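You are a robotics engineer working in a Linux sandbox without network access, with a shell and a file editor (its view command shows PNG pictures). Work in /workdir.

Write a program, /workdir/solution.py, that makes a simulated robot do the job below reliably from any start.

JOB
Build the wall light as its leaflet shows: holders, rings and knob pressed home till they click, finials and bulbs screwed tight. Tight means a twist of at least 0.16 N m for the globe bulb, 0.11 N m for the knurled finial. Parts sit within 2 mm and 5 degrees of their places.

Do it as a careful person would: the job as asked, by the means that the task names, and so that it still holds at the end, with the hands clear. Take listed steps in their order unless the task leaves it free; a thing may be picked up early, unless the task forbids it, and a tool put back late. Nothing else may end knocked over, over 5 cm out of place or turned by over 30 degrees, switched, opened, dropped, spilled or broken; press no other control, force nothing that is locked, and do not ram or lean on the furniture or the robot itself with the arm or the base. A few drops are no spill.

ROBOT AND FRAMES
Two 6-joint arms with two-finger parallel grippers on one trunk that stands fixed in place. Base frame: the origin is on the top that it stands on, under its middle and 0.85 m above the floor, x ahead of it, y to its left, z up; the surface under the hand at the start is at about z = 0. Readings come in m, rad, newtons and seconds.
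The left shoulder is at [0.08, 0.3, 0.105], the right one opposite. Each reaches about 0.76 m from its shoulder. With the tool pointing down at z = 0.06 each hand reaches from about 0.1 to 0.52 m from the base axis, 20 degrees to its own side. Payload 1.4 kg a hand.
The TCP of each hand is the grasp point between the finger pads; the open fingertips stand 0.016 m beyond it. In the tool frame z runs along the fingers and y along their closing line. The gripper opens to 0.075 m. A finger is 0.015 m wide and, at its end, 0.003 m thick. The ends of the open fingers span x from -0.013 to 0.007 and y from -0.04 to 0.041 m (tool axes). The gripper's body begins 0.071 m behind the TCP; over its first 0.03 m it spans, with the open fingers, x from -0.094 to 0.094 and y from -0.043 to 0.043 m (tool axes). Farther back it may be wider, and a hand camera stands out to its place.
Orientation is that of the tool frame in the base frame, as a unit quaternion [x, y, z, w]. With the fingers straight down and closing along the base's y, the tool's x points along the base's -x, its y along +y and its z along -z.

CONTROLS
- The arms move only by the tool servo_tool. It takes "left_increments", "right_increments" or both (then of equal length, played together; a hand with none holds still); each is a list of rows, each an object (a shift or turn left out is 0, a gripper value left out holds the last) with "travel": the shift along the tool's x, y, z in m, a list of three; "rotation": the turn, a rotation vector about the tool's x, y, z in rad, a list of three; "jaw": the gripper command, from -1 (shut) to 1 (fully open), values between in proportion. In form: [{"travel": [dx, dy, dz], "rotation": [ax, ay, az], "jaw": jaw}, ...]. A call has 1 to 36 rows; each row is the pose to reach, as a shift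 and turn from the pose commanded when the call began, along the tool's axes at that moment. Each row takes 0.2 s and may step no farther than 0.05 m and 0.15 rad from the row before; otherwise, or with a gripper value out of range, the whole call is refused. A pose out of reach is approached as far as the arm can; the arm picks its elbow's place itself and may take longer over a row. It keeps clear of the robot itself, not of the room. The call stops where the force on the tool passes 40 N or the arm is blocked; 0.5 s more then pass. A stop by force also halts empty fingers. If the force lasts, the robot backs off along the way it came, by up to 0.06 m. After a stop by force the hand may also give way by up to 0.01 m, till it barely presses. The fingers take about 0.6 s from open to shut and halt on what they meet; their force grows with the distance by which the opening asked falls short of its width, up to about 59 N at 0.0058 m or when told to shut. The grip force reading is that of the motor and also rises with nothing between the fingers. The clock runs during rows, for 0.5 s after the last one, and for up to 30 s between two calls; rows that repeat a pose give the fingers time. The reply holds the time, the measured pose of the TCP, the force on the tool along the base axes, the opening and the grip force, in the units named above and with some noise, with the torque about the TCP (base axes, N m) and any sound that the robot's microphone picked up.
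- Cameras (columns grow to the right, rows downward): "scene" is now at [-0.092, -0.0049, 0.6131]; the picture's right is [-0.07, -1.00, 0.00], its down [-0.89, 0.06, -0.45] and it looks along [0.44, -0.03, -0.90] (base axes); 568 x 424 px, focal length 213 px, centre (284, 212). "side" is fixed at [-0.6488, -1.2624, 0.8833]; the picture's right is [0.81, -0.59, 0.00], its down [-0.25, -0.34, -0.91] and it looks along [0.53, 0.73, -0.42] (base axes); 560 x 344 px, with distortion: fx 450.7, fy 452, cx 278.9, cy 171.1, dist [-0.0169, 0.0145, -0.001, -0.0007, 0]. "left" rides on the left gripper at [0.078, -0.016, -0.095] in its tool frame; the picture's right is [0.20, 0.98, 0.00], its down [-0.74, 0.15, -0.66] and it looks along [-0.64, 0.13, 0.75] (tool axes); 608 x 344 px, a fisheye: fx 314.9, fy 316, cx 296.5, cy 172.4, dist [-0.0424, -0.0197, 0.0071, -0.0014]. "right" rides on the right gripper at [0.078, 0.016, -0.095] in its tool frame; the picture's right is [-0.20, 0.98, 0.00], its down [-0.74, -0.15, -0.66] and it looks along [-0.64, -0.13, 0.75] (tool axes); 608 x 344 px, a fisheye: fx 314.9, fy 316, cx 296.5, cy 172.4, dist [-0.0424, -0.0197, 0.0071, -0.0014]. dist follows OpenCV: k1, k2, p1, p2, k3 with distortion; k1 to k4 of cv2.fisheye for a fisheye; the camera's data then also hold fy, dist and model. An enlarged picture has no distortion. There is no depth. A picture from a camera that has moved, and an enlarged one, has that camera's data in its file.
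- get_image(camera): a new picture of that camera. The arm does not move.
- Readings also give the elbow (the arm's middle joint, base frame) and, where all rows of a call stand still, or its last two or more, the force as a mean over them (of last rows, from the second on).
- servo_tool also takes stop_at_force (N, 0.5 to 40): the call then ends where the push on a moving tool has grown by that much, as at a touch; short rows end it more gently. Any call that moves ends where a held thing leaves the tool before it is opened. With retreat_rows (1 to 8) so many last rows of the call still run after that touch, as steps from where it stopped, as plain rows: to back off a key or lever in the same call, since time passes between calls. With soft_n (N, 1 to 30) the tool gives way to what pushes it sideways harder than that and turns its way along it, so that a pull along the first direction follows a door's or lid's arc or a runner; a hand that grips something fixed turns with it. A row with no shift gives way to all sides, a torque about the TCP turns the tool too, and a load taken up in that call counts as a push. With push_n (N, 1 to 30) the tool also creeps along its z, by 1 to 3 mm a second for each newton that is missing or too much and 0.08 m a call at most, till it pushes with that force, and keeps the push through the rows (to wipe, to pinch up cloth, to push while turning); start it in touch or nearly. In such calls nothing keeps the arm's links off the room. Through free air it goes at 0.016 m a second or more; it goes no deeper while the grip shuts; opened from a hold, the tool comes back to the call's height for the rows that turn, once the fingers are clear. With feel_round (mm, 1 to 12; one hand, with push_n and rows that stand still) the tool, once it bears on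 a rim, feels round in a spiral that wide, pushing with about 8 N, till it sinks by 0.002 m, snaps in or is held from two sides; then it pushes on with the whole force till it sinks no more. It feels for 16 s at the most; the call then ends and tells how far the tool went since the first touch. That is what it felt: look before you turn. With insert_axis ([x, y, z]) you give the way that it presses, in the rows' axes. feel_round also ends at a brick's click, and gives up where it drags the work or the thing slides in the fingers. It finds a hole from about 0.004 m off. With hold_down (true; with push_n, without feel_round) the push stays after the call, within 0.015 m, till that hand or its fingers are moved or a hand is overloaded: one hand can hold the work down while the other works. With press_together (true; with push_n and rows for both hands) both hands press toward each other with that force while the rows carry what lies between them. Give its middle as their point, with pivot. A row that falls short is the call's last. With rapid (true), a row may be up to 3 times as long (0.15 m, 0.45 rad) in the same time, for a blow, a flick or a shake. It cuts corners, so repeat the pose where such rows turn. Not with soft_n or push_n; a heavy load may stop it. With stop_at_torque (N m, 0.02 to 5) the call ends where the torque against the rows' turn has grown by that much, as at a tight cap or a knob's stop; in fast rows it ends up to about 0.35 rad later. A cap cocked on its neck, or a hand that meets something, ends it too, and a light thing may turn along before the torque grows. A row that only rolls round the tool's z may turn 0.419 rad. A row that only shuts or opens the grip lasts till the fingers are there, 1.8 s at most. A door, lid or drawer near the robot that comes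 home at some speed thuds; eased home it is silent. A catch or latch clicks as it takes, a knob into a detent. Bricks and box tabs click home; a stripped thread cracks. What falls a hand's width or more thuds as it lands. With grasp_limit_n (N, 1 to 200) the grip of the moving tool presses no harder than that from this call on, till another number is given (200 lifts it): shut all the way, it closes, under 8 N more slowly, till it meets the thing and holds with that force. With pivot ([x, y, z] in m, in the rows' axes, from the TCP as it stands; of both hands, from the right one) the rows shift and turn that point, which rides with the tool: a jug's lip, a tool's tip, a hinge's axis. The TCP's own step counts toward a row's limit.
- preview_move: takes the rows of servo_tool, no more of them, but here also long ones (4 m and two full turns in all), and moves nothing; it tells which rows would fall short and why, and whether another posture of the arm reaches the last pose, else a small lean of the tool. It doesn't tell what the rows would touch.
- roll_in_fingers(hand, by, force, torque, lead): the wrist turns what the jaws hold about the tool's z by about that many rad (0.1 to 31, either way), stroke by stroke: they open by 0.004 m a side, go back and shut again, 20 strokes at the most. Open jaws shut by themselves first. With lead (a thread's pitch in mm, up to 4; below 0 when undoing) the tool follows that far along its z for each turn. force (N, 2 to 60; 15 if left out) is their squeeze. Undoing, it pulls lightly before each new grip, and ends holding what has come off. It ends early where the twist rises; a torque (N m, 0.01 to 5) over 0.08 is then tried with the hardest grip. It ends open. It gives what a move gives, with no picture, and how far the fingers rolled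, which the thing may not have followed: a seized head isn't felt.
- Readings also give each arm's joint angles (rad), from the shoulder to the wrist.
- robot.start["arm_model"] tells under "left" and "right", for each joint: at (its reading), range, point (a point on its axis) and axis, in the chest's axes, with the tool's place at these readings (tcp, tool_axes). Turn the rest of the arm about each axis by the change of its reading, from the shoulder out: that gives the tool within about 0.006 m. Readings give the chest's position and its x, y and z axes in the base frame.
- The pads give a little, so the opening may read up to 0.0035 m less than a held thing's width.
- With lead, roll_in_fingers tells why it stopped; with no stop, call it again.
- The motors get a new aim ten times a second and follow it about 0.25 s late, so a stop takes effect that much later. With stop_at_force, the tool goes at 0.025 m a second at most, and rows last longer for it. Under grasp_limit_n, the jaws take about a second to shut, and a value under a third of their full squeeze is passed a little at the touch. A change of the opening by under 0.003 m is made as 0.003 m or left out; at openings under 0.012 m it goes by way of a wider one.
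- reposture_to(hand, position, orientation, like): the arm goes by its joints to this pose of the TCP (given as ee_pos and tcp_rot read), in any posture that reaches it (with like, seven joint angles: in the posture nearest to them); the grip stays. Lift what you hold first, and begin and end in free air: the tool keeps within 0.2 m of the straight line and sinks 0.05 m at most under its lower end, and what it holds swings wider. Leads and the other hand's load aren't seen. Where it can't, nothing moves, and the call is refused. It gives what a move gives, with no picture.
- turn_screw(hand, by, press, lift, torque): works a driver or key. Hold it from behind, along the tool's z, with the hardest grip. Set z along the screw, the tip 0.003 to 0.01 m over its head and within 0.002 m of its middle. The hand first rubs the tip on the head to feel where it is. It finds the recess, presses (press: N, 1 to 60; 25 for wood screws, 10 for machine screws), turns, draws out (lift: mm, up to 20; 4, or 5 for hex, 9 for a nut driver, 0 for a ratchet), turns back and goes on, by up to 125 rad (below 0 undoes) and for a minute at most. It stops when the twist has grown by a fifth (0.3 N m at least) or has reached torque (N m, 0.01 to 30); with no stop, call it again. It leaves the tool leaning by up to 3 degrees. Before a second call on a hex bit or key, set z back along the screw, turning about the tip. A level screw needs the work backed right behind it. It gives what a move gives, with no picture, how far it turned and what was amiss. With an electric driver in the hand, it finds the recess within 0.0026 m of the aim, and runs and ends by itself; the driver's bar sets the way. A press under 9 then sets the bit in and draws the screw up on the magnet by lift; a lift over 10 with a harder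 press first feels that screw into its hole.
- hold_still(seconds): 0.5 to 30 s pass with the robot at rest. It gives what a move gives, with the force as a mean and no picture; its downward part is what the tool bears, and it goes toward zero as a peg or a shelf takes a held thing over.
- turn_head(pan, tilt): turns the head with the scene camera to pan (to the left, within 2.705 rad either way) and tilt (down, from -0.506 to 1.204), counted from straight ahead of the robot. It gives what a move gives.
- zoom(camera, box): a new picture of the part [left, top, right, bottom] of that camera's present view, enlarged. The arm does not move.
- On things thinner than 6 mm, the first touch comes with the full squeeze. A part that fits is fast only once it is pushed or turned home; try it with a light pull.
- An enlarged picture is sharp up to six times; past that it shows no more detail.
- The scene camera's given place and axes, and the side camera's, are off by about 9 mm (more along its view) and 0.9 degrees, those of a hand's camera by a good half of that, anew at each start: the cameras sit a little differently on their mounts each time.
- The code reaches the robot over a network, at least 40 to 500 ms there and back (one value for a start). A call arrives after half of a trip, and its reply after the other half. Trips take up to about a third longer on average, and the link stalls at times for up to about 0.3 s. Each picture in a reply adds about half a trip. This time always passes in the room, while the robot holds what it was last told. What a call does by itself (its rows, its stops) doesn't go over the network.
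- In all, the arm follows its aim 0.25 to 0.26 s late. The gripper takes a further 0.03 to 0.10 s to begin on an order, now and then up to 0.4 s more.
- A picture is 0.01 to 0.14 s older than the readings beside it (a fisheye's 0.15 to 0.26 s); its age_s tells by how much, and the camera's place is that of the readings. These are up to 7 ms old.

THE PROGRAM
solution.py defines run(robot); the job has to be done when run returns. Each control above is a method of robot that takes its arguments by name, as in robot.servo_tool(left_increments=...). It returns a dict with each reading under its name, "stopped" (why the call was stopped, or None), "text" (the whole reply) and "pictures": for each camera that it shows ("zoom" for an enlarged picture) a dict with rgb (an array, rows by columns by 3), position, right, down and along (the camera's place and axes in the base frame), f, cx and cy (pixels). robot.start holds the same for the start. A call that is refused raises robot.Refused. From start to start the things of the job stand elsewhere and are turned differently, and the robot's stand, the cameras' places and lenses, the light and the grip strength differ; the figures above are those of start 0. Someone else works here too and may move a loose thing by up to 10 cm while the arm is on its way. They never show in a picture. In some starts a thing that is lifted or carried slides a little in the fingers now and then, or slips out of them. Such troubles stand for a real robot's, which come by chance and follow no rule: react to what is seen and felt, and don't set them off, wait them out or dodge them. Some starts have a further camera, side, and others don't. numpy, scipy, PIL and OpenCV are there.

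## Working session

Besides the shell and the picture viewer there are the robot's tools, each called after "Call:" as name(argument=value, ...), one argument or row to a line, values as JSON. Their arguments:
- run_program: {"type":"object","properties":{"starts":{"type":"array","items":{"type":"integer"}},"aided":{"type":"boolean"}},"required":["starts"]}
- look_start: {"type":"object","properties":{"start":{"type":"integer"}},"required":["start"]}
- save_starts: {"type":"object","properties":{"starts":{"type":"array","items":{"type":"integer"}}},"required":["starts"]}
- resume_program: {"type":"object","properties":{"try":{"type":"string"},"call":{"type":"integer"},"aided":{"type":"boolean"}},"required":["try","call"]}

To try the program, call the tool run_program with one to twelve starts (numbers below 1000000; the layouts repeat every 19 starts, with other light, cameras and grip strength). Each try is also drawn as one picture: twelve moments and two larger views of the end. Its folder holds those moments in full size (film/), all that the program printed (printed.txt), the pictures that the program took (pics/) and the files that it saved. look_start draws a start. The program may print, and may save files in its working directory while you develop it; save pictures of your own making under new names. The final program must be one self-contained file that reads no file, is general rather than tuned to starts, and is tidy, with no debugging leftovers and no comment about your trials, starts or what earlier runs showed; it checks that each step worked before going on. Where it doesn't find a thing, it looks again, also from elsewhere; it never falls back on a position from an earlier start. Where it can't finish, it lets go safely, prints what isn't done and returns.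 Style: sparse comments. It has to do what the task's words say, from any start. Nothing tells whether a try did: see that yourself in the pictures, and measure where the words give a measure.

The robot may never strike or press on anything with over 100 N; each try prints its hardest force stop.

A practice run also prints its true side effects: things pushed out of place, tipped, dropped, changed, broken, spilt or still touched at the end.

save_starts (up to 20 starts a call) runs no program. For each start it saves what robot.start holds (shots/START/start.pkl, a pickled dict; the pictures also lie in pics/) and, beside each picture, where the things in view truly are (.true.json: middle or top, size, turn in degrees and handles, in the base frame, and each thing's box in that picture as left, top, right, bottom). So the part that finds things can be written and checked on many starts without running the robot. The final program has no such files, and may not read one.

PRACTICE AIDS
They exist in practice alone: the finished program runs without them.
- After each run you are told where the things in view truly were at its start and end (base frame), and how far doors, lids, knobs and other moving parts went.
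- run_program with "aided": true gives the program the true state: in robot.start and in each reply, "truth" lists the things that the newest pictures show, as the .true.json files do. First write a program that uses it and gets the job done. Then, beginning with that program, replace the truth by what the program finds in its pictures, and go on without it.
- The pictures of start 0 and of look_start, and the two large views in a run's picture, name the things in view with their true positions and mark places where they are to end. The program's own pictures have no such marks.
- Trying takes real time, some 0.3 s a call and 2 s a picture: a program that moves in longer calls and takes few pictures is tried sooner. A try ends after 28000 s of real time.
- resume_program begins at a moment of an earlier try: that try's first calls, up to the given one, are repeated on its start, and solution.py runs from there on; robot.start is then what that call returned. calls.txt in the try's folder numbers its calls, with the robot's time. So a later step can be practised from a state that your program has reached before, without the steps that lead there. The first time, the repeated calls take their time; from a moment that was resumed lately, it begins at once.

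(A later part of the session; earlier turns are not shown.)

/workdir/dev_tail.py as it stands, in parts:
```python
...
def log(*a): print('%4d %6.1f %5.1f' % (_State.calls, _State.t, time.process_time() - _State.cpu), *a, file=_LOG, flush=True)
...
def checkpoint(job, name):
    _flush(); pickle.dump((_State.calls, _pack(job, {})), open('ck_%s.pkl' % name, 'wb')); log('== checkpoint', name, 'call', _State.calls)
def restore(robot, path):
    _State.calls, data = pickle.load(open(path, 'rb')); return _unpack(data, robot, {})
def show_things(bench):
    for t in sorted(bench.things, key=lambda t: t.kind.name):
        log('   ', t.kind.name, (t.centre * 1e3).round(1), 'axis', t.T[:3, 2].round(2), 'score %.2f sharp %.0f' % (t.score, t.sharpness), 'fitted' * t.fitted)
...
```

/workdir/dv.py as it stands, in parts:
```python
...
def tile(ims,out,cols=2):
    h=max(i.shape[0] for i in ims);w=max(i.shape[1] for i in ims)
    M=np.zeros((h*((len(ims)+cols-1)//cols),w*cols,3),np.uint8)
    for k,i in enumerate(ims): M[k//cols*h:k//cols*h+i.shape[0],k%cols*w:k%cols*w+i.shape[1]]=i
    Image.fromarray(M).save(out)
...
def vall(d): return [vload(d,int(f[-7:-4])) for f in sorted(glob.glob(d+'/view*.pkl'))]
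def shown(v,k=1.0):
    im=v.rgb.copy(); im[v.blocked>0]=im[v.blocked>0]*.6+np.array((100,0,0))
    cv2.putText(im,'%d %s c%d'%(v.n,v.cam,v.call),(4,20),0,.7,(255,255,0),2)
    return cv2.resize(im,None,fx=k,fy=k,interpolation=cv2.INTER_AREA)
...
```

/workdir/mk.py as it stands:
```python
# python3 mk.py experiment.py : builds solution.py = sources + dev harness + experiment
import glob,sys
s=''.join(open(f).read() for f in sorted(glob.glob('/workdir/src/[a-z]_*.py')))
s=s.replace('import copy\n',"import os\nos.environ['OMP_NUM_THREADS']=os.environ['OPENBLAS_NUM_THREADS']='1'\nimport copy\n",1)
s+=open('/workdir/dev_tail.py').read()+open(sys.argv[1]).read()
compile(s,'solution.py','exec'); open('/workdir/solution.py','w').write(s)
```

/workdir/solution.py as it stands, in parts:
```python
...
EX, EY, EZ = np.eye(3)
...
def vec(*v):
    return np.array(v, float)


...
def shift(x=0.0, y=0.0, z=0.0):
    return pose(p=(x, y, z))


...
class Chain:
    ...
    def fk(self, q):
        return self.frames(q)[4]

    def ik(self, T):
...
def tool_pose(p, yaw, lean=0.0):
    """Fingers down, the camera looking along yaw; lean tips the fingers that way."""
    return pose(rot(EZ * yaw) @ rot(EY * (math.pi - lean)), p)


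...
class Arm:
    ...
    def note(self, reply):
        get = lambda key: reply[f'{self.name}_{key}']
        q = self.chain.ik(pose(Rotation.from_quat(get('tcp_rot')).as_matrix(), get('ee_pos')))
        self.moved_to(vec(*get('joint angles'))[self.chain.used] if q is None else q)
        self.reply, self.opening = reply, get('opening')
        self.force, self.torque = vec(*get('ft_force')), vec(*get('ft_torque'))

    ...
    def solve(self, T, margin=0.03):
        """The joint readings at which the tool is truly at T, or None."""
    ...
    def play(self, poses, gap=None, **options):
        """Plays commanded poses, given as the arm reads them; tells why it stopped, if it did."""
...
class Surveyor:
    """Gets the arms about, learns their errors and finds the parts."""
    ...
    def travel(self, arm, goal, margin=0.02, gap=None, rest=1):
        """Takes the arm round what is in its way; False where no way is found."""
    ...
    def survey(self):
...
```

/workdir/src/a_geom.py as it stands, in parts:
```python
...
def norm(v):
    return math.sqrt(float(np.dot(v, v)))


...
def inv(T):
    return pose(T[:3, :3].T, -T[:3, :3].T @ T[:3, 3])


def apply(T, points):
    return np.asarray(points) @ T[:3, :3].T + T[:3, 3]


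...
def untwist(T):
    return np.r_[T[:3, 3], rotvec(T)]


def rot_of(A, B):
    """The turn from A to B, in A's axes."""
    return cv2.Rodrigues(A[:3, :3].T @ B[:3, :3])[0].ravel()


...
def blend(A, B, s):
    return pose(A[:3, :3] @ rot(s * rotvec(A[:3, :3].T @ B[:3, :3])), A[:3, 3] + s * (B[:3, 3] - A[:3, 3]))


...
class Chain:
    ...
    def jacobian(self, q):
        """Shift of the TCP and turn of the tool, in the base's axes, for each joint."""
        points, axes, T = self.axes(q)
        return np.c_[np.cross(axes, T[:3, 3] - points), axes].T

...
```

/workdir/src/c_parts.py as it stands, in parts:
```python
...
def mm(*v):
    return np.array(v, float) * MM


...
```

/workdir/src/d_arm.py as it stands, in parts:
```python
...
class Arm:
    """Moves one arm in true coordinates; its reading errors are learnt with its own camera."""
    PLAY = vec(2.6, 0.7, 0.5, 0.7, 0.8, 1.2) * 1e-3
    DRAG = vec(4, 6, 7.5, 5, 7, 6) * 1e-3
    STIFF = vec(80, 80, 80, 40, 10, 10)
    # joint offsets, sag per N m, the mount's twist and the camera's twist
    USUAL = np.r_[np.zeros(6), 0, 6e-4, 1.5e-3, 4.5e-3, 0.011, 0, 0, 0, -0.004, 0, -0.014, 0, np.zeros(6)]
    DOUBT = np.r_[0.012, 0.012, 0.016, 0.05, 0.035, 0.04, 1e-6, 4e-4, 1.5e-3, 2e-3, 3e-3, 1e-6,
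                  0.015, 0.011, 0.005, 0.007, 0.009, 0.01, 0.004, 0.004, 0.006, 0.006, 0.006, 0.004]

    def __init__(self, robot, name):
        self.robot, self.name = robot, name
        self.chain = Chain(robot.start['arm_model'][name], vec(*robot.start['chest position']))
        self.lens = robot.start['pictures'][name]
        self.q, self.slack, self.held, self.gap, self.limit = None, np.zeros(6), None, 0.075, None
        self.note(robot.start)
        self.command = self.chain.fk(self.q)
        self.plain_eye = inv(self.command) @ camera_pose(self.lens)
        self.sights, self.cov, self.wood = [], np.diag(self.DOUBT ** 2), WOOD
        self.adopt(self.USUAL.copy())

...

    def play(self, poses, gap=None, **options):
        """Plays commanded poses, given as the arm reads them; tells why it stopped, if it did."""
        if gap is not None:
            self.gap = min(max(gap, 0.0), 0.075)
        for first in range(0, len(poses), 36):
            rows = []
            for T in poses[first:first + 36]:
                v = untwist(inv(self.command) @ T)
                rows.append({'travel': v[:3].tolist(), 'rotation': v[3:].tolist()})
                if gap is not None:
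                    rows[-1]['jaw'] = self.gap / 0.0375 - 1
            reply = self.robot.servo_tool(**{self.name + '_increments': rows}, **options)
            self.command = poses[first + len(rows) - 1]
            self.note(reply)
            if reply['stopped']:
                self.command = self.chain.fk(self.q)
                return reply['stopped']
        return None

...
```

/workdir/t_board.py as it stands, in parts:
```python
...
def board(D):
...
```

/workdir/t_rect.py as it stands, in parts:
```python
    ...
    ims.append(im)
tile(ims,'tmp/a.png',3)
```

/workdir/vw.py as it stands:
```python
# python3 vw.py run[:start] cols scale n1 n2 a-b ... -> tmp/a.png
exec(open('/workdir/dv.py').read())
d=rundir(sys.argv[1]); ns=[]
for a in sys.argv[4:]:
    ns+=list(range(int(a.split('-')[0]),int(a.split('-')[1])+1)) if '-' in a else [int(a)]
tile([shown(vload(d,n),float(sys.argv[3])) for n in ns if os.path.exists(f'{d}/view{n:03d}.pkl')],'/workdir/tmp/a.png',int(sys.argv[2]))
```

```bash
cd /workdir; for s in 0 1 9 13; do echo == $s; grep -v '^ *\[' runs/010_start$s/log.txt | awk '/sight/{printf "%s ",$6; next} /fingers/{printf "f%s ",$5; next} {print}' | cut -c1-200 | grep -v 'shade\|ring \|rosette\|board'; done
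cat > t_close.py <<'E'
exec(open('dv.py').read())
ims=[]
for d in sorted(glob.glob('runs/010_*')):
    for v in vall(d):
        if hasattr(v,'about'):
            im=shown(v,.5); cv2.putText(im,d[-7:]+v.about[0],(4,290),0,.6,(255,0,0),2); ims.append(im)
tile(ims,'tmp/a.png',6)
E
python3 t_close.py
```

```text
== 0
0.8 0.66 0.9 f0.84 0.88 0.8 0.8 f0.66 0.82 0.77 0.67 f0.73 0.7 0.64   34   73.4  10.0 model right [  4.68  16.54 -12.31  49.61 -24.41 -13.33   0.     0.93   2.11   5.54  12.29   0.     2.04  -9.19  -8
0.9 0.66 0.72 f0.84 0.79 0.73 0.76 f0.88 0.72 0.87 0.78 f0.57 0.87 0.84   62  144.3  17.3 model left [-11.67  11.93 -26.1   88.15 -45.71  69.58   0.     1.24   1.97   3.39  13.72   0.     0.42  -1.39 
  77  183.8  36.2     bulb [ 414.9 -241.    29. ] axis [ 0.15 -0.97  0.17] score 0.89 sharp 1562 
  77  183.8  36.2     bulb [ 419.3 -396.5   28.1] axis [ 0.57 -0.75  0.34] score 0.89 sharp 1496 
  77  183.8  36.2     bulb [ 384.6 -310.3   55.1] axis [-0.01  0.    1.  ] score 0.90 sharp 1528 
  77  183.8  36.2     finial [281.  349.4  11.5] axis [-0.77 -0.62  0.15] score 0.66 sharp 1521 
  77  183.8  36.2     finial [447.1 274.6   8.9] axis [-1.   -0.01  0.08] score 0.59 sharp 1414 
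  77  183.8  36.2     finial [294.6 384.7  11.6] axis [-0.96 -0.28  0.07] score 0.81 sharp 2008 
  77  183.8  36.2     holder [142.  352.3  10.7] axis [-0.58  0.82 -0.01] score 0.99 sharp 1458 
  77  183.8  36.2     holder [ 76.6 146.2  11.7] axis [-0.39 -0.92 -0.02] score 1.00 sharp 1808 
  77  183.8  36.2     holder [219.3 311.6  28.2] axis [0. 0. 1.] score 0.94 sharp 1798 
  77  183.8  36.2     knob [ 15.8 287.6   9.6] axis [-1.   -0.03 -0.09] score 0.60 sharp 1572 
  77  183.8  36.2     knob [147.6 187.9   8.6] axis [ 0. -0.  1.] score 0.96 sharp 1618 
  77  183.8  36.2     plate [391.5 285.3   9.8] axis [ 0. -0.  1.] score 1.00 sharp 1842 
  77  183.8  36.2 == checkpoint survey call 77
  94  227.1  37.1 end
== 1
0.88 0.77 0.79 f0.6 0.74 0.7 0.91 f0.89 0.76 0.72 0.82 f0.77 0.81 0.78   34   83.8  10.3 model right [ -1.91   7.07   0.47 -25.35  17.34 -12.1    0.     0.55   0.4    3.21  11.73   0.   -15.23   1.27 
0.93 0.87 0.88 f0.88 0.94 0.81 0.89 f0.8 0.85 0.76 0.83 f0.7 0.87 0.9   62  159.8  17.8 model left [  8.38  -8.43  -9.34 -36.39  21.21  26.09   0.     1.37   2.91   0.14   9.38   0.   -11.71  -1.97  -
  79  201.5  34.6     bulb [456.5 184.1  50.2] axis [-0.03  0.02  1.  ] score 0.40 sharp 1540 
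  79  201.5  34.6     bulb [422.4  74.7  27.9] axis [ 0.71 -0.69  0.15] score 0.89 sharp 1679 
  79  201.5  34.6     bulb [422.9 -10.7  27.7] axis [ 0.9   0.41 -0.12] score 0.88 sharp 1577 
  79  201.5  34.6     bulb [420.2 -57.6  28.4] axis [ 0.96 -0.17  0.21] score 0.90 sharp 1555 
  79  201.5  34.6     finial [274.4 630.2  13.8] axis [-0.09 -0.99  0.07] score 0.49 sharp 1253 
  79  201.5  34.6     finial [349.1 540.7  29.2] axis [-0. -0.  1.] score 0.89 sharp 1296 
  79  201.5  34.6     finial [342.9 654.3  14.5] axis [-0.92 -0.37  0.14] score 0.92 sharp 1678 
  79  201.5  34.6     holder [172.5 674.2   9.9] axis [ 0.1  -1.   -0.02] score 0.94 sharp 1751 
  79  201.5  34.6     holder [ 58.1 606.5  11.4] axis [ 0.96  0.28 -0.05] score 1.00 sharp 2057 
  79  201.5  34.6     holder [133.5 459.8  10.7] axis [-0.78  0.62 -0.02] score 1.00 sharp 2093 
  79  201.5  34.6     knob [109.3 318.    7.9] axis [-0.  0.  1.] score 0.82 sharp 1668 
  79  201.5  34.6     knob [220.5 735.2   9.8] axis [ 0. -0.  1.] score 0.89 sharp 1137 
  79  201.5  34.6     plate [406.2 666.8   8.8] axis [0. 0. 1.] score 0.77 sharp 1630 
  79  201.5  34.6     plate [405.  506.9  10.3] axis [-0.  0.  1.] score 0.88 sharp 1906 
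  79  201.5  34.6 == checkpoint survey call 79
  92  234.6  35.1 end
== 9
0.83 0.77 0.81 f0.84 0.76 0.86 0.75 f0.84 0.75 0.81 0.68 f0.76 0.67 0.74   35   71.6  11.4 model right [  0.01   1.82 -18.29 -64.1  -34.08  75.32   0.     0.56   0.42   3.66  10.1    0.   -19.68   0.7
0.82 0.83 0.88 f0.8 0.82 0.67 0.71 f0.83 0.87 0.85 0.84 f0.61 0.72 0.73   64  135.7  18.5 model left [-14.69   2.77  -2.51  17.59 -31.64 -27.61   0.     1.54   1.36   3.43  13.13   0.    -2.83   4.52 
  79  165.7  35.3     bulb [443.6 137.4  22.8] axis [-0.11  0.91  0.4 ] score 0.91 sharp 1532 
  79  165.7  35.3     bulb [ 394.4 -182.    54.2] axis [-0.02  0.01  1.  ] score 0.90 sharp 1461 
  79  165.7  35.3     bulb [392.8 -98.1  54.1] axis [-0.03  0.01  1.  ] score 0.92 sharp 1494 
  79  165.7  35.3     finial [448.9 548.3  10.5] axis [-0.    1.    0.07] score 0.37 sharp 1465 
  79  165.7  35.3     finial [343.3 452.4  26.8] axis [-0.  0.  1.] score 0.68 sharp 1882 
  79  165.7  35.3     finial [330.3 590.1  13.8] axis [-0.98 -0.2   0.04] score 0.60 sharp 1588 
  79  165.7  35.3     holder [ 70.6 474.7  12.1] axis [-0.44  0.9  -0.06] score 1.00 sharp 1631 
  79  165.7  35.3     holder [132.6 557.4  10. ] axis [ 0.37 -0.93 -0.04] score 0.93 sharp 1510 
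  79  165.7  35.3     holder [208.9 504.1  15.9] axis [-0.17 -0.99  0.  ] score 1.00 sharp 1829 
  79  165.7  35.3     knob [386.6 -14.2  15.2] axis [-0.99 -0.11  0.04] score 0.64 sharp 1621 
  79  165.7  35.3     knob [170.7 417.8  11.2] axis [ 1.   -0.07  0.04] score 0.77 sharp 1642 
  79  165.7  35.3     plate [398.1 498.9  10.5] axis [-0.  0.  1.] score 1.00 sharp 1775 
  79  165.7  35.3 == checkpoint survey call 79
  96  204.7  36.0 end
== 13
0.87 0.74 0.79 f0.83 0.74 0.82 0.85 f0.78 0.79 0.77 0.93 f0.66 0.87 0.92   34   82.3  11.2 model right [  1.17   6.38   3.22  29.41  -5.69 -13.35   0.     0.61   0.69   3.78   9.34   0.    14.5   14.5
0.76 0.86 0.77 f0.86 0.77 0.85 0.89 f0.82 0.84 0.83 0.92 f0.8 0.83 0.75   64  156.5  18.9 model left [ -4.53  -2.32  -3.99 -40.69  -3.35 -12.69   0.     1.66   1.76   4.28  12.03   0.    -5.64  12.66 
  79  194.3  36.4     bulb [400.3  -8.6  52.5] axis [-0.03  0.    1.  ] score 0.94 sharp 1607 
  79  194.3  36.4     bulb [ 430.8 -108.    26.9] axis [ 0.22 -0.97  0.1 ] score 0.87 sharp 1502 
  79  194.3  36.4     bulb [ 433.7 -167.5   26.6] axis [-0.09  0.97  0.23] score 0.91 sharp 1413 
  79  194.3  36.4     finial [467.7 561.6  10.8] axis [-0.25  0.96  0.08] score 0.39 sharp 1452 
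  79  194.3  36.4     finial [462.6 516.8   9.9] axis [0.   0.99 0.1 ] score 0.64 sharp 1424 
  79  194.3  36.4     finial [286.6 548.3  15. ] axis [-0.96 -0.28  0.07] score 0.72 sharp 1976 
  79  194.3  36.4     holder [ 98.3 468.2  11.6] axis [-0.24 -0.97 -0.02] score 1.00 sharp 2237 
  79  194.3  36.4     holder [138.  562.2  12. ] axis [ 0.79  0.61 -0.03] score 1.00 sharp 2067 
  79  194.3  36.4     holder [230.4 585.6  17.3] axis [ 0.72 -0.69 -0.05] score 0.97 sharp 2110 
  79  194.3  36.4     knob [117.5 335.6   7.6] axis [-0.  0.  1.] score 0.83 sharp 1571 
  79  194.3  36.4     knob [136.5 640.3  11.2] axis [ 0.18  0.98 -0.  ] score 0.64 sharp 1714 
  79  194.3  36.4     plate [280.7 190.8   8.1] axis [-0.  0.  1.] score 0.53 sharp 1714 
  79  194.3  36.4     plate [409.6 505.4  10.3] axis [ 0. -0.  1.] score 1.00 sharp 1797 
  79  194.3  36.5 == checkpoint survey call 79
  92  224.4  37.0 end
```

View /workdir/tmp/a.png

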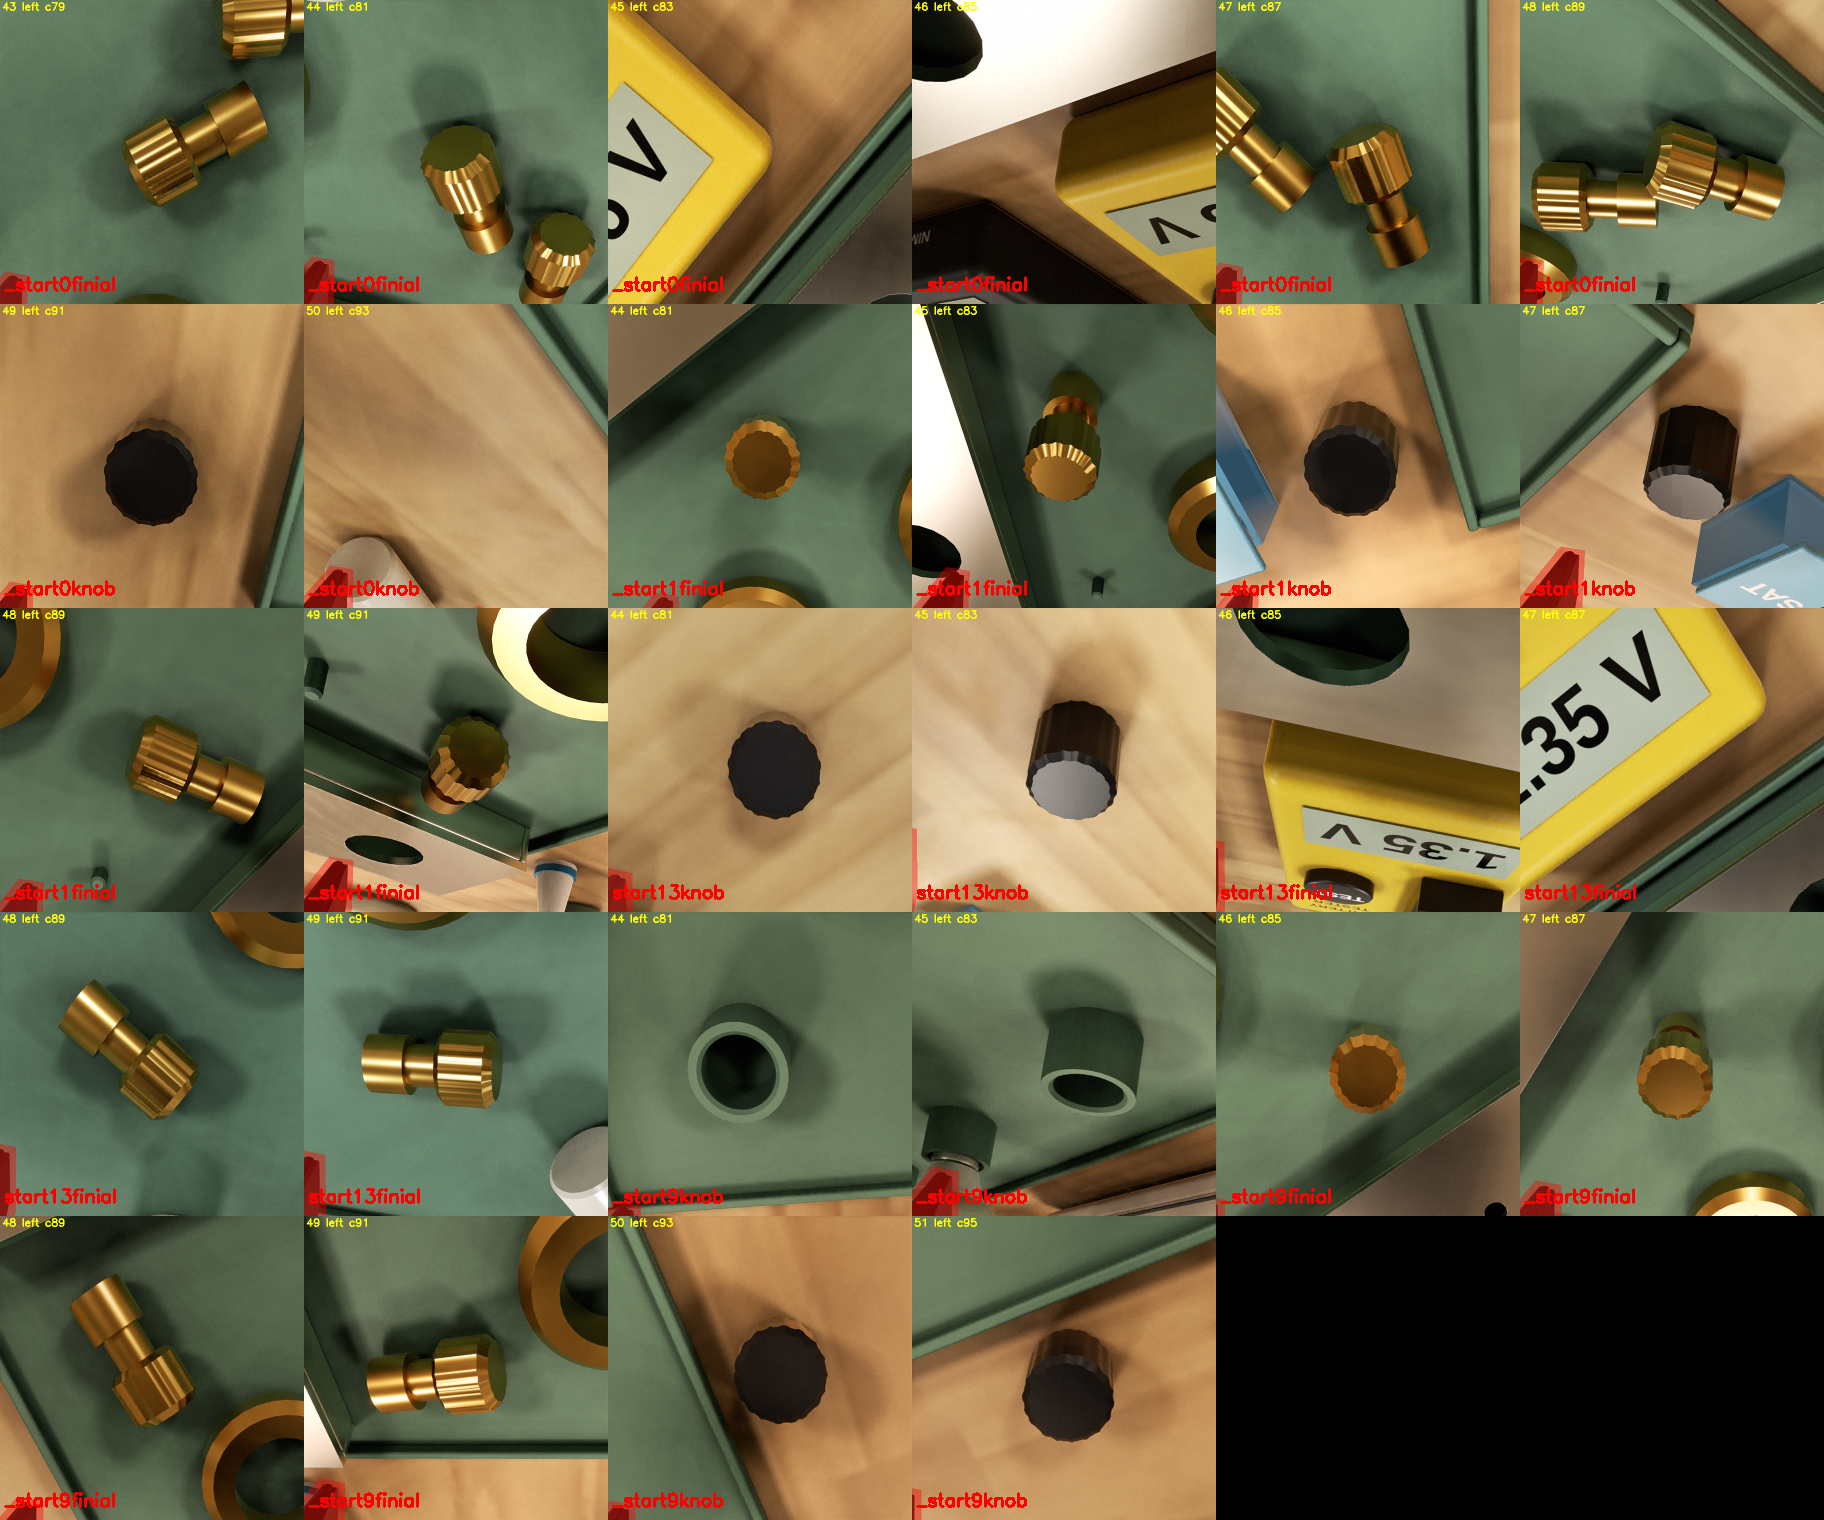

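```bash
cd /workdir
cat > ex/phys.py <<'E'
def develop(robot):
    job = Surveyor(robot)
    job.survey()
    show_things(job.bench)
    checkpoint(job, 'survey')
    arm = job.arms[0]; ch = arm.chain
    D = []
    def rec(tag):
        r = arm.reply
        D.append(dict(tag=tag, cmd=ch.ik(arm.command), q=arm.q, ja=vec(*r['left_joint angles'])[ch.used], f=arm.force, tq=arm.torque, t=r['time_s'],
                      tool=arm.tool, mean=r.get('left_mean force'), pos=r['left_ee_pos'], text=r['text']))
        pickle.dump(D, open('phys.pkl', 'wb'))
    def put(q, n=1, **k): return arm.play([ch.fk(q)] * n, **k)
    spot_ = vec(0.27, -0.02 + job.bench.board[1, 3] - 0.115, 0)
    spot_ = vec(0.13, 0.12, 0)
    H = tool_pose(spot_ + 0.06 * EZ, -1.2)
    job.travel(arm, arm.solve(H), gap=0.0); rec('arrive')
    q0 = ch.ik(arm.command)
    for k in list(range(1, 9)) + list(range(7, -9, -1)) + list(range(-7, 1)):
        put(q0 + 0.0025 * k); rec('stair')
    put(q0, 10); rec('wait'); put(q0, 10); rec('wait')
    for z in np.arange(0.057, 0.021, -0.003):
        put(arm.solve(tool_pose(spot_ + z * EZ, -1.2))); rec('down')
    for z in np.arange(0.022, 0.0, -0.0015):
        s = put(arm.solve(tool_pose(spot_ + z * EZ, -1.2)), 3); rec('touch')
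        if s: break
    put(arm.solve(tool_pose(spot_ + 0.03 * EZ, -1.2)), 2); rec('up')
    base = arm.command
    s = arm.play([shift(z=-0.004 * k) @ base for k in range(1, 8)], stop_at_force=6); rec('stopforce')
    r = robot.servo_tool(left_increments=[{}] * 3); arm.note(r); rec('zero')
    r = robot.servo_tool(left_increments=[{'travel': [0, 0, -0.02]}] * 3); arm.note(r); rec('back20')
    T = ch.fk(arm.solve(tool_pose(spot_ + 0.022 * EZ, -1.2)))
    r = robot.reposture_to(hand='left', position=T[:3, 3].tolist(), orientation=Rotation.from_matrix(T[:3, :3]).as_quat().tolist()); arm.note(r); arm.command = T; rec('repost')
    for f in (8, 20):
        r = robot.servo_tool(left_increments=[{}] * 12, push_n=f); arm.note(r); rec('push%d' % f)
        r = robot.servo_tool(left_increments=[{}] * 3); arm.note(r); rec('zero')
    r = robot.servo_tool(left_increments=[{'travel': [0, 0, -0.03]}] * 3); arm.note(r); rec('back30')
E
python3 mk.py ex/phys.py
```

```text
(no output)
```

Call:
run_program(
  starts=[11],
)

```text
start 11: the program ran to its end; ended at 246 s after 153 calls; force stops 0; side effects: none; picture: runs/011_start11/film.png
truly, at the start (base frame, m): light backboard middle [0.283, 0.189, 0.027], turned 37.0 degrees; rosette middle [0.305, 0.405, 0.011], turned -90.0 degrees; amber shade middle [0.238, -0.024, 0.012], turned -90.0 degrees; rosette middle [0.305, 0.483, 0.011], turned -90.0 degrees; amber shade middle [0.243, -0.125, 0.012], turned -5.0 degrees; rosette middle [0.305, 0.561, 0.011], turned -90.0 degrees; amber shade middle [0.238, -0.2, 0.012], turned -90.0 degrees; cover plate middle [0.408, 0.49, 0.013], turned -90.0 degrees; lamp holder middle [0.106, 0.531, 0.013], turned -166.0 degrees; shade ring middle [0.318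, -0.024, 0.013], turned -90.0 degrees; globe bulb middle [0.377, -0.002, 0.028], turned -86.0 degrees; lamp holder middle [0.077, 0.599, 0.013], turned -41.0 degrees; shade ring middle [0.311, -0.118, 0.013], turned 96.0 degrees; globe bulb middle [0.396, -0.108, 0.042], turned -90.0 degrees; lamp holder middle [0.235, 0.518, 0.031], turned -90.0 degrees; shade ring middle [0.318, -0.184, 0.013], turned -90.0 degrees
truly, at the end (base frame, m): light backboard middle [0.283, 0.189, 0.027], turned 37.0 degrees; rosette middle [0.305, 0.405, 0.011], turned -90.0 degrees; amber shade middle [0.238, -0.024, 0.012], turned -90.0 degrees; rosette middle [0.305, 0.483, 0.011], turned -90.0 degrees; amber shade middle [0.243, -0.125, 0.012], turned -5.0 degrees; rosette middle [0.305, 0.561, 0.011], turned -90.0 degrees; amber shade middle [0.238, -0.2, 0.012], turned -90.0 degrees; cover plate middle [0.408, 0.49, 0.013], turned -90.0 degrees; lamp holder middle [0.106, 0.531, 0.013], turned -166.0 degrees; shade ring middle [0.318, -0.024, 0.013], turned -90.0 degrees; globe bulb middle [0.377, -0.002, 0.028], turned -86.0 degrees; lamp holder middle [0.077, 0.599, 0.013], turned -41.0 degrees; shade ring middle [0.311, -0.118, 0.013], turned 96.0 degrees; globe bulb middle [0.396, -0.108, 0.042], turned -90.0 degrees; lamp holder middle [0.235, 0.518, 0.031], turned -90.0 degrees; shade ring middle [0.318, -0.184, 0.013], turned -90.0 degrees
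```

```bash
cd /workdir; tail -4 runs/011_start11/log.txt | cut -c1-300; cat > t_ph.py <<'E'
exec(open('dv.py').read())
np.set_printoptions(precision=1,suppress=True,linewidth=200,sign=' ',floatmode='fixed')
D=pickle.load(open('runs/011_start11/phys.pkl','rb')); q0=D[0]['cmd']; print(q0)
for d in D:
    if d['tag'] in('stair','wait','arrive'): print(d['tag'][:2],'%5.1f'%((d['cmd']-q0)[0]*1e3),' '.join('%5.1f'%v for v in (d['ja']-q0)*1e3),'|',' '.join('%5.1f'%v for v in (d['q']-d['ja'])*1e3),d['f'])
    else: print('%-7s'%d['tag'],' '.join('%6.1f'%v for v in (d['cmd']-d['q'])*1e3),'|',d['tool'][:3,3]*1e3,d['f'],(d['tq']*100).astype(int))
for d in D[-9:]: print(d['tag'],d['t'],d['text'][:200].split('time_s')[0])
E
python3 t_ph.py
```

```text
  80  165.3  34.5     shade [ 225.6 -189.8   10.4] axis [-0. -0.  1.] score 0.82 sharp 1629 
  80  165.3  34.5 == checkpoint survey call 80
 145  233.6  34.7    * servo_tool stopped in row 7 (left hand): the force on the tool changed by as much as was asked; the commanded pose now lies on the row's line, as far along as the tool got {}
 153  246.1  34.8 end
[ 1.1 -0.0  2.1  1.1  1.6 -0.0]
ar   0.0  -6.2  -7.2  -9.5   4.4 -11.3   4.7 |  -0.0   0.5   0.8  -0.7   0.2  -0.6 [ 0.9  0.9  1.2]
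st   2.5  -4.2  -3.2  -3.5   4.4  -9.3   6.7 |   0.5  -1.4  -0.1  -1.3   1.1  -1.1 [ 1.7 -1.4  2.6]
st   5.0   0.8  -0.2  -3.5   6.4  -4.3   4.7 |  -0.4   0.8  -0.5  -1.6  -1.0   0.6 [ 0.9 -0.2  1.7]
st   7.5   2.8   1.8  -0.5   7.4  -0.3   6.7 |  -1.6  -0.0   2.0  -1.6  -0.5  -0.4 [-1.7  2.7  0.4]
st  10.0   4.8   8.8   3.5   7.4   1.7   6.7 |  -1.4   0.1   0.4  -1.1  -1.7  -1.0 [ 0.3 -2.2  1.6]
st  12.5   5.8   8.8   4.5   7.4   2.7   6.7 |   1.2   1.1   1.0   0.2  -0.5  -0.0 [ 0.9 -1.3  1.3]
st  15.0   7.8  12.8   8.5  13.4   4.7   6.7 |   1.5   0.9  -0.7  -0.9  -0.2   0.8 [ 0.9  1.1  0.7]
st  17.5   9.8  12.8  11.5  13.4   4.7   6.7 |  -0.2  -0.2   0.2  -0.8   0.5   0.0 [ 1.8 -0.8  1.6]
st  20.0  16.8  15.8  15.5  18.4  13.7  11.7 |   0.6   1.9  -0.9   0.1   1.2   0.6 [-0.6  2.3 -0.4]
st  17.5  12.8  17.8  15.5  16.4  13.7  11.7 |   0.3   0.8   0.4  -1.2  -0.4   1.8 [-0.6  1.3 -0.1]
st  15.0  16.8  17.8  13.5  18.4  13.7  13.7 |  -0.5  -1.8   2.4  -0.7  -0.5   0.2 [ 0.6  2.1 -1.3]
st  12.5  14.8  17.8  15.5  16.4  13.7  11.7 |   0.1   0.0  -0.9   0.9  -0.5   2.5 [-0.4  0.0 -0.9]
st  10.0  12.8  17.8  15.5  14.4  11.7  13.7 |   2.7  -0.0   0.0  -0.8   0.9  -0.7 [ 0.1  0.1 -1.2]
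st   7.5  11.8  12.8  15.5  13.4  11.7  11.7 |   0.3   0.6  -1.3   0.3  -0.1   0.6 [ 0.3 -1.0 -1.4]
st   5.0   5.8  10.8  13.5  11.4   7.7   8.7 |   0.7   0.0   1.9  -1.4   0.2   0.5 [-0.4 -0.9 -0.8]
st   2.5   5.8  10.8   8.5  11.4   7.7   8.7 |   0.6  -0.5   2.6  -1.0   0.7   0.4 [-0.9  0.3 -1.4]
st   0.0   4.8  10.8   6.5   9.4   4.7   8.7 |   1.3   0.6   0.9  -0.2   1.4   1.7 [-1.6  0.4 -2.1]
st  -2.5  -1.2   6.8   6.5   0.4   2.7   6.7 |   0.6   0.8   1.3  -0.0  -0.5   0.6 [-0.7 -0.3 -1.1]
st  -5.0  -1.2   6.8   1.5   0.4  -0.3   1.7 |   1.5   0.2   1.0   0.3   1.3   0.9 [ 0.1 -0.5 -2.0]
st  -7.5  -6.2   6.8  -2.5   0.4  -2.3  -2.3 |  -0.6  -0.1  -0.3   1.0  -0.5   0.5 [-1.7 -0.9 -1.4]
st -10.0  -6.2  -1.2  -2.5  -4.6  -5.3  -7.3 |  -0.2  -0.4   0.2  -0.1  -0.6  -1.4 [-2.0 -0.8 -2.5]
st -12.5  -9.2  -3.2  -7.5  -4.6  -9.3  -9.3 |  -0.8  -0.3   2.8  -2.4   0.4  -0.3 [-0.8 -3.4  0.0]
st -15.0 -11.2  -5.2 -12.5  -6.6  -7.3 -10.3 |   0.4   1.5   0.7   0.8  -0.1  -0.2 [ 1.5 -2.4  0.7]
st -17.5 -15.2  -7.2 -12.5  -7.6 -12.3 -14.3 |  -1.3   0.8   0.4  -1.2  -0.9  -1.9 [-0.6  0.4 -1.9]
st -20.0 -18.2 -12.2 -14.5 -11.6 -18.3 -17.3 |   0.0  -0.0  -0.3  -0.6   0.7  -0.5 [-1.4  2.4 -2.6]
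st -17.5 -16.2 -12.2 -14.5 -11.6 -16.3 -17.3 |  -1.4   0.2  -0.4  -0.7  -1.3   0.0 [-1.3  2.5 -1.0]
st -15.0 -16.2 -14.2 -14.5 -11.6 -16.3 -17.3 |  -1.8   2.3  -0.6  -0.7  -1.3  -0.3 [ 1.0 -0.1 -1.0]
st -12.5 -16.2 -12.2 -14.5 -11.6 -16.3 -17.3 |  -0.8  -0.4   0.1  -0.6  -1.3  -2.1 [-0.1  0.1  0.5]
st -10.0 -13.2 -12.2 -14.5 -11.6 -12.3 -16.3 |  -0.5  -1.0   0.8  -0.3  -0.8   0.2 [ 0.2  0.0  0.3]
st  -7.5 -13.2 -12.2 -14.5 -11.6 -12.3 -14.3 |   0.6   1.7  -0.1   0.6  -0.1  -2.4 [-0.3  0.7  0.9]
st  -5.0  -6.2  -7.2 -14.5  -9.6  -7.3 -10.3 |  -1.0   0.2   1.1  -1.3  -1.0  -2.1 [ 1.0  1.7  2.6]
st  -2.5  -4.2  -8.2  -7.5  -9.6  -7.3 -10.3 |  -1.2   0.7   0.1  -1.3   0.2   0.8 [ 1.1  0.0  2.2]
st   0.0  -6.2  -3.2  -7.5  -4.6  -5.3  -5.3 |   0.5   0.6  -0.4   0.3   0.8   0.1 [-2.2  2.4 -0.7]
wa   0.0  -6.2  -3.2  -7.5  -4.6  -5.3  -5.3 |   0.6   2.0  -1.0   1.2  -0.2   0.1 [ 0.4  0.3  0.7]
wa   0.0  -6.2  -3.2  -7.5  -4.6  -5.3  -5.3 |   0.6   2.0  -1.0   1.2  -0.2   0.1 [-0.4  1.3  0.3]
down       4.6    4.3    9.1   -4.9    5.9    6.9 | [ 131.4  118.7   60.1] [ 1.3 -1.6  1.3] [-2  0  0]
down       6.3    5.3    9.3   -8.8    5.3    5.8 | [ 131.2  119.5   57.5] [-0.1  0.3  3.1] [ 7  4  3]
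down       5.3    7.0    8.6   -9.7    5.3    4.8 | [ 131.0  119.8   54.7] [ 0.6 -1.0  0.5] [ 4  7 -3]
down       5.0    7.3    8.3   -9.8    5.3    4.6 | [ 131.0  119.8   51.7] [ 0.5 -0.7  0.7] [ 7  6 -2]
down       3.3    4.0    9.1   -7.2    5.3    5.6 | [ 131.0  119.0   48.1] [ 0.7  0.8  1.7] [ 0  5  0]
down       4.8    5.0   10.3   -9.3    5.3    7.2 | [ 131.2  119.1   45.6] [ 0.4  0.3  2.1] [ 3  2 -2]
down       3.9    3.4   10.3   -7.7    5.3    6.3 | [ 131.3  118.8   42.2] [ 0.1  0.0  1.8] [ 3  3  4]
down       2.0    6.6    9.5  -12.9    4.7    4.3 | [ 130.4  119.8   39.9] [ 1.4  0.6  0.6] [ 2  3  1]
down       2.3    6.5    8.6   -9.1    5.4    4.6 | [ 130.7  119.2   36.5] [ 0.7 -0.3  1.9] [ 3  2 -2]
down       2.5    5.1   10.5   -9.6    5.4    4.8 | [ 130.9  118.7   33.6] [-0.5  0.0  3.0] [ 1  3  1]
down       2.6    4.0   10.5   -8.3    5.4    5.0 | [ 131.0  118.5   30.3] [ 0.8 -0.5  1.7] [ 6  3 -4]
down       2.7    5.7    8.5   -7.9    5.4    5.0 | [ 130.9  118.9   27.3] [ 0.9 -1.2  2.6] [ 5  6  2]
down       1.5    4.1   10.6   -8.5    5.4    3.8 | [ 130.9  118.3   24.4] [ 0.2  0.6  1.6] [ 6  2 -1]
touch      1.6    2.9    7.9   -4.6    5.4    3.9 | [ 130.8  118.4   24.4] [ 0.0  0.1  1.8] [ 1  2 -1]
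touch      2.3    2.3   10.7   -6.8    5.4    4.6 | [ 131.1  118.1   23.5] [ 0.4  0.6  2.3] [ 5  2  3]
touch      1.8    3.6   10.5  -10.6    4.8    4.1 | [ 130.7  118.9   22.3] [ 1.9  0.1  1.0] [ 6  4  4]
touch      1.8    5.6   11.8  -11.1    5.4    4.1 | [ 130.9  118.4   21.5] [ 0.4 -0.4  1.4] [ 3  4 -1]
touch      2.2    4.0    9.0   -9.4    4.7    4.5 | [ 130.7  119.0   19.0] [ 0.2  0.1  0.8] [ 2  1  0]
touch      2.2    6.9    9.7  -10.3    5.4    4.5 | [ 130.8  118.8   18.2] [ 0.9  1.0  2.5] [ 6  4 -2]
touch      2.6    5.1    9.4   -8.1    5.4    5.0 | [ 130.9  118.5   16.3] [ 0.7 -0.2  1.5] [ 1  2  0]
touch      1.9    2.6    9.2   -8.2    4.8    4.2 | [ 130.8  118.7   14.3] [ 0.6 -0.1  1.5] [ 7 -1 -3]
touch      1.9    5.0    9.1   -7.8    5.4    4.2 | [ 130.9  118.5   13.2] [ 0.6  0.0  1.2] [ 3  1  0]
touch      2.5    6.8   10.9  -11.3    5.4    4.8 | [ 130.9  118.5   12.5] [ 1.1 -0.9  4.7] [ 8  1  0]
touch      2.5    9.5   14.4  -17.4    5.4    4.8 | [ 130.9  118.5   12.4] [ 0.0 -0.5  5.6] [-7 -6 -1]
touch      2.4   12.0   18.4  -24.0    5.4    4.7 | [ 130.9  118.5   12.4] [ 1.4 -0.5  5.7] [-2 -1 -3]
touch      1.8   16.5   20.5  -28.7    4.3    4.1 | [ 130.9  118.5   12.2] [ 0.1 -0.9  7.3] [-2 -1 -1]
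touch      1.8   19.5   24.1  -35.3    4.3    4.2 | [ 130.9  118.5   12.2] [ 0.0 -1.4  8.5] [-2  0 -4]
touch      2.2   20.8   28.7  -42.9    5.4    4.6 | [ 130.9  118.5   12.1] [ 0.5 -1.3  9.6] [-5 -3  2]
up         3.6  -14.0   -8.0    3.1    6.8    5.9 | [ 128.8  122.7   25.5] [ 1.1  0.2 -2.8] [-1 -2  0]
stopforce    0.0    0.0    0.0   -0.0    0.0   -0.0 | [ 130.5  119.0   12.9] [ 0.2 -1.1  0.8] [ 12   3   0]
zero       0.4   -0.2    0.2   -0.0   -0.0    0.4 | [ 130.6  119.0   12.9] [ 0.4 -1.1  0.6] [ 4 -2 -5]
back20     0.7   24.6   41.0  -81.0   -2.1    0.6 | [ 129.1  122.4   28.2] [ 0.2  1.7 -1.7] [-6 -2  2]
repost     1.1    7.7    7.6   -5.7    3.3    3.4 | [ 130.9  118.6   25.2] [ 0.3 -0.4  2.1] [ 0 -2  2]
push8      1.1  -15.9  -26.0   48.8    2.7    0.6 | [ 130.9  118.8   12.3] [ 0.2 -1.3  9.4] [ 0 -1 -1]
zero       1.1  -15.7  -25.8   48.4    2.7    0.6 | [ 130.9  118.8   12.4] [ 0.9 -0.5 10.8] [-5  0  1]
push20     2.3  -16.7  -27.0   50.5    2.7    0.1 | [ 131.0  118.9   11.9] [ 0.8 -2.7 21.6] [ 4 -1  3]
zero       2.3  -16.7  -27.0   50.5    2.7    0.1 | [ 131.0  118.9   11.9] [ 1.4 -2.5 21.1] [ 6  3  0]
back30     2.5  -13.7  -23.9    9.5    3.3    2.9 | [ 127.4  126.6   14.5] [-0.3  1.4 -1.2] [ 2 -2  0]
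stopforce 233.6 
zero 234.7 
back20 235.9 
repost 236.7 
push8 239.7 
zero 240.8 
push20 243.8 
zero 244.9 
back30 246.1 
```

```bash
cd /workdir
python3 - <<'E'
s=open('/workdir/src/d_arm.py').read()
s=s.replace("DRAG = vec(4, 6, 7.5, 5, 7, 6) * 1e-3\n    STIFF = vec(80, 80, 80, 40, 10, 10)","DRAG = vec(4, 6, 7.5, 5.5, 5, 5) * 1e-3\n    STIFF = vec(80, 80, 80, 10, 10, 10)")
s=s.replace("self.q, self.slack, self.held, self.gap, self.limit = None, np.zeros(6), None, 0.075, None","self.q, self.slack, self.bias = None, np.zeros(6), np.zeros(6)\n        self.held, self.hold, self.gap, self.heard = None, None, 0.075, ''")
a=s.index("    def play(self")
s=s[:a]+'''    def load(self):
        """Points of what the fingers hold, in the tool's frame, as balls of no size."""
        if self.held:
            return np.c_[apply(self.hold, self.held.kind.rim), np.zeros(len(self.held.kind.rim))]

    def play(self, poses, gap=None, **options):
        """Plays commanded poses, given as the arm reads them; tells why it stopped, if it did."""
        if gap is not None:
            self.gap = min(max(gap, 0.0), 0.075)
        for first in range(0, len(poses), 36):
            batch, rows = poses[first:first + 36], []
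            for T in batch:
                v = untwist(inv(self.command) @ T).round(7)
                rows.append({'travel': v[:3].tolist(), 'rotation': v[3:].tolist()})
                if gap is not None:
                    rows[-1]['jaw'] = self.gap / 0.0375 - 1
            reply = self.robot.servo_tool(**{self.name + '_increments': rows}, **options)
            self.command = batch[-1]
            self.note(reply)
            self.heard += reply['text'].lower()
            if reply['stopped']:
                self.relax()
                return reply['stopped']
        return None

    def relax(self):
        """Commands the pose that the arm is in."""
        self.command = self.chain.fk(self.q + self.bias)
        try:
            self.note(self.robot.reposture_to(hand=self.name, position=self.command[:3, 3].tolist(), orientation=Rotation
                                              .from_matrix(self.command[:3, :3]).as_quat().tolist()))
        except self.robot.Refused:
            pass

    def spaced(self, path, pace):
        """Rows along joint waypoints, easing in and out."""
        path = [self.chain.ik(self.command)] + list(path)
        fine = np.array([path[0]] + [a + (b - a) * s for a, b in zip(path, path[1:])
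                                     for s in np.linspace(0, 1, 2 + int(abs(b - a).max() / 0.02))[1:]])
        poses = [self.chain.fk(q) for q in fine]
        steps = [max(norm(B[:3, 3] - A[:3, 3]) / pace, norm(rot_of(A, B)) / 0.14) for A, B in zip(poses, poses[1:])]
        done = np.r_[0, np.cumsum(steps)] + 1e-9 * np.arange(len(poses))
        widths = [0.5] + [1] * math.ceil(done[-1] - 1.4) + [0.6, 0.3] if done[-1] > 1.4 else [1] * math.ceil(done[-1])
        marks = np.cumsum(widths) / sum(widths) * done[-1]
        return [self.chain.fk([np.interp(m, done, column) for column in fine.T]) for m in marks]

    def follow(self, path, rest=1, **options):
        """Runs through joint waypoints, leading the last one by the joints' drag."""
        last = path[-1] - ([self.q] + path)[-2]
        way = np.where(abs(last) > 0.03, np.sign(last), 0)
        self.slack = np.where(way, way, self.slack)
        rows = self.spaced(path[:-1] + [path[-1] + self.bias + self.DRAG * way], 0.04)
        stopped = self.play(rows + rows[-1:] * rest, **options)
        if not stopped:
            self.bias = (self.bias + 0.7 * abs(way) * (path[-1] - self.q)).clip(-0.03, 0.03)
        return stopped

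    def glide(self, *poses, pace=0.012, push=0.0, free=True, rest=1, **options):
        """Moves in straight lines through true poses, leading each joint by its drag; push presses down at the end."""
        start, at, path, way = self.tool, self.q, [], np.zeros(6)
        for goal in poses:
            count = 1 + int(max(norm(goal[:3, 3] - start[:3, 3]) / 0.008, norm(rot_of(start, goal)) / 0.06))
            for k in range(count):
                want = self.solve(blend(start, goal, (k + 1) / count), 0.0)
                if want is None:
                    return 'out of reach'
                way = np.where(abs(want - at) > 0.0008, np.sign(want - at), 0)
                want = want + self.PLAY * np.clip(self.slack + (want - self.q) / (self.PLAY + 0.001), -1, 1)
                path.append(want + self.bias + self.DRAG * way)
                at = np.where(way, want, at)
            start = goal
        if push:
            path.append(path[-1] - push * self.chain.jacobian(want)[2] / self.STIFF)
        rows = self.spaced(path, pace)
        stopped = self.play(rows + rows[-1:] * rest, **options)
        if free and not stopped:
            self.bias = (self.bias + 0.6 * abs(way) * (want - self.q)).clip(-0.03, 0.03)
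        return stopped

    def settle(self, T, tolerance, point=0 * EZ, tries=4):
        """Brings a point of the tool to within tolerance, sideways, of where it is at T."""
        for _ in range(tries):
            off = apply(self.tool, point) - apply(T, point)
            if norm(off[:2]) < tolerance and abs(off[2]) < 0.0015 and norm(rot_of(self.tool, T)) < 0.008:
                break
            self.glide(T, rest=0)

    def grip(self, squeeze):
        self.play([self.command] * 2, 0.0, grasp_limit_n=squeeze)

    def open(self, gap):
        if abs(gap - self.gap) > 0.002:
            self.play([self.command], gap)
'''
s=s.replace('''                way = np.where(abs(want - at) > 0.0008, np.sign(want - at), 0)
                want = want + self.PLAY * np.clip(self.slack + (want - self.q) / (self.PLAY + 0.001), -1, 1)
''','''                want = want + self.PLAY * self.slack
                want = want + self.PLAY * (np.clip(self.slack + (want - self.q) / 0.001, -1, 1) - self.slack)
                way = np.where(abs(want - at) > 0.0008, np.sign(want - at), 0)
''')
open('/workdir/src/d_arm.py','w').write(s)
E
cat > ex/phys2.py <<'E'
def develop(robot):
    job = restore(robot, '/workdir/runs/011_start11/ck_survey.pkl')
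    arm = job.arms[0]; bench = job.bench
    for a in job.arms: a.bias = np.zeros(6); a.hold = None; a.heard = ''
    err = lambda T: np.r_[arm.tool[:3, 3] - T[:3, 3], rot_of(T, arm.tool)] * 1e3
    B = bench.board; yaw = math.atan2(B[1, 0], B[0, 0])
    def touch(name, p, z, yaw, lean=0.0, force=0):
        at = lambda h: tool_pose(vec(*p[:2], h), yaw, lean)
        ok = job.travel(arm, arm.solve(at(z + 0.06)), gap=0.0); log(name, 'arrive', ok, err(at(z + 0.06)))
        for k in range(3):
            arm.glide(at(z + 0.06), rest=0); log('   settle', err(at(z + 0.06)), arm.bias * 1e3)
        arm.glide(at(z + 0.024)); log('   down', err(at(z + 0.024)))
        arm.glide(at(z + 0.019), rest=0); log('   down', err(at(z + 0.019)))
        arm.glide(at(z + 0.012), push=2, free=False, pace=0.004, rest=2); log('   touch', err(at(z + 0.012)), 'z=%.2f' % (arm.tool[2, 3] * 1e3), arm.force)
        T = arm.tool
        if force:
            for f in (10, 20, 30):
                arm.glide(T, push=f, free=False, rest=2); log('   press', f, err(T), arm.force, arm.torque)
            arm.glide(T, free=False)
        arm.glide(at(z + 0.06))
    touch('table a', apply(B, mm(0, -75, 0)), 0, -0.6)
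    touch('top', apply(B, mm(-70, -33, 0)), 0.016, yaw - math.pi / 2, force=1)
    touch('rim', apply(B, mm(-60, -9.5, 0)), 0.037, yaw - math.pi / 2)
    touch('table b', apply(B, mm(-70, 75, 0)), 0, yaw - math.pi / 2)
    touch('table c', apply(B, mm(70, 80, 0)), 0, yaw + 0.9, force=1)
    touch('table d', vec(0.38, 0.08, 0), 0, -0.6, 0.35, force=1)
    touch('tray', vec(0.24, 0.42, 0), 0.005, 0.6)
    touch('table e', vec(0.15, 0.66, 0), 0.0, 1.3)
E
python3 mk.py ex/phys2.py
```

```text
(no output)
```

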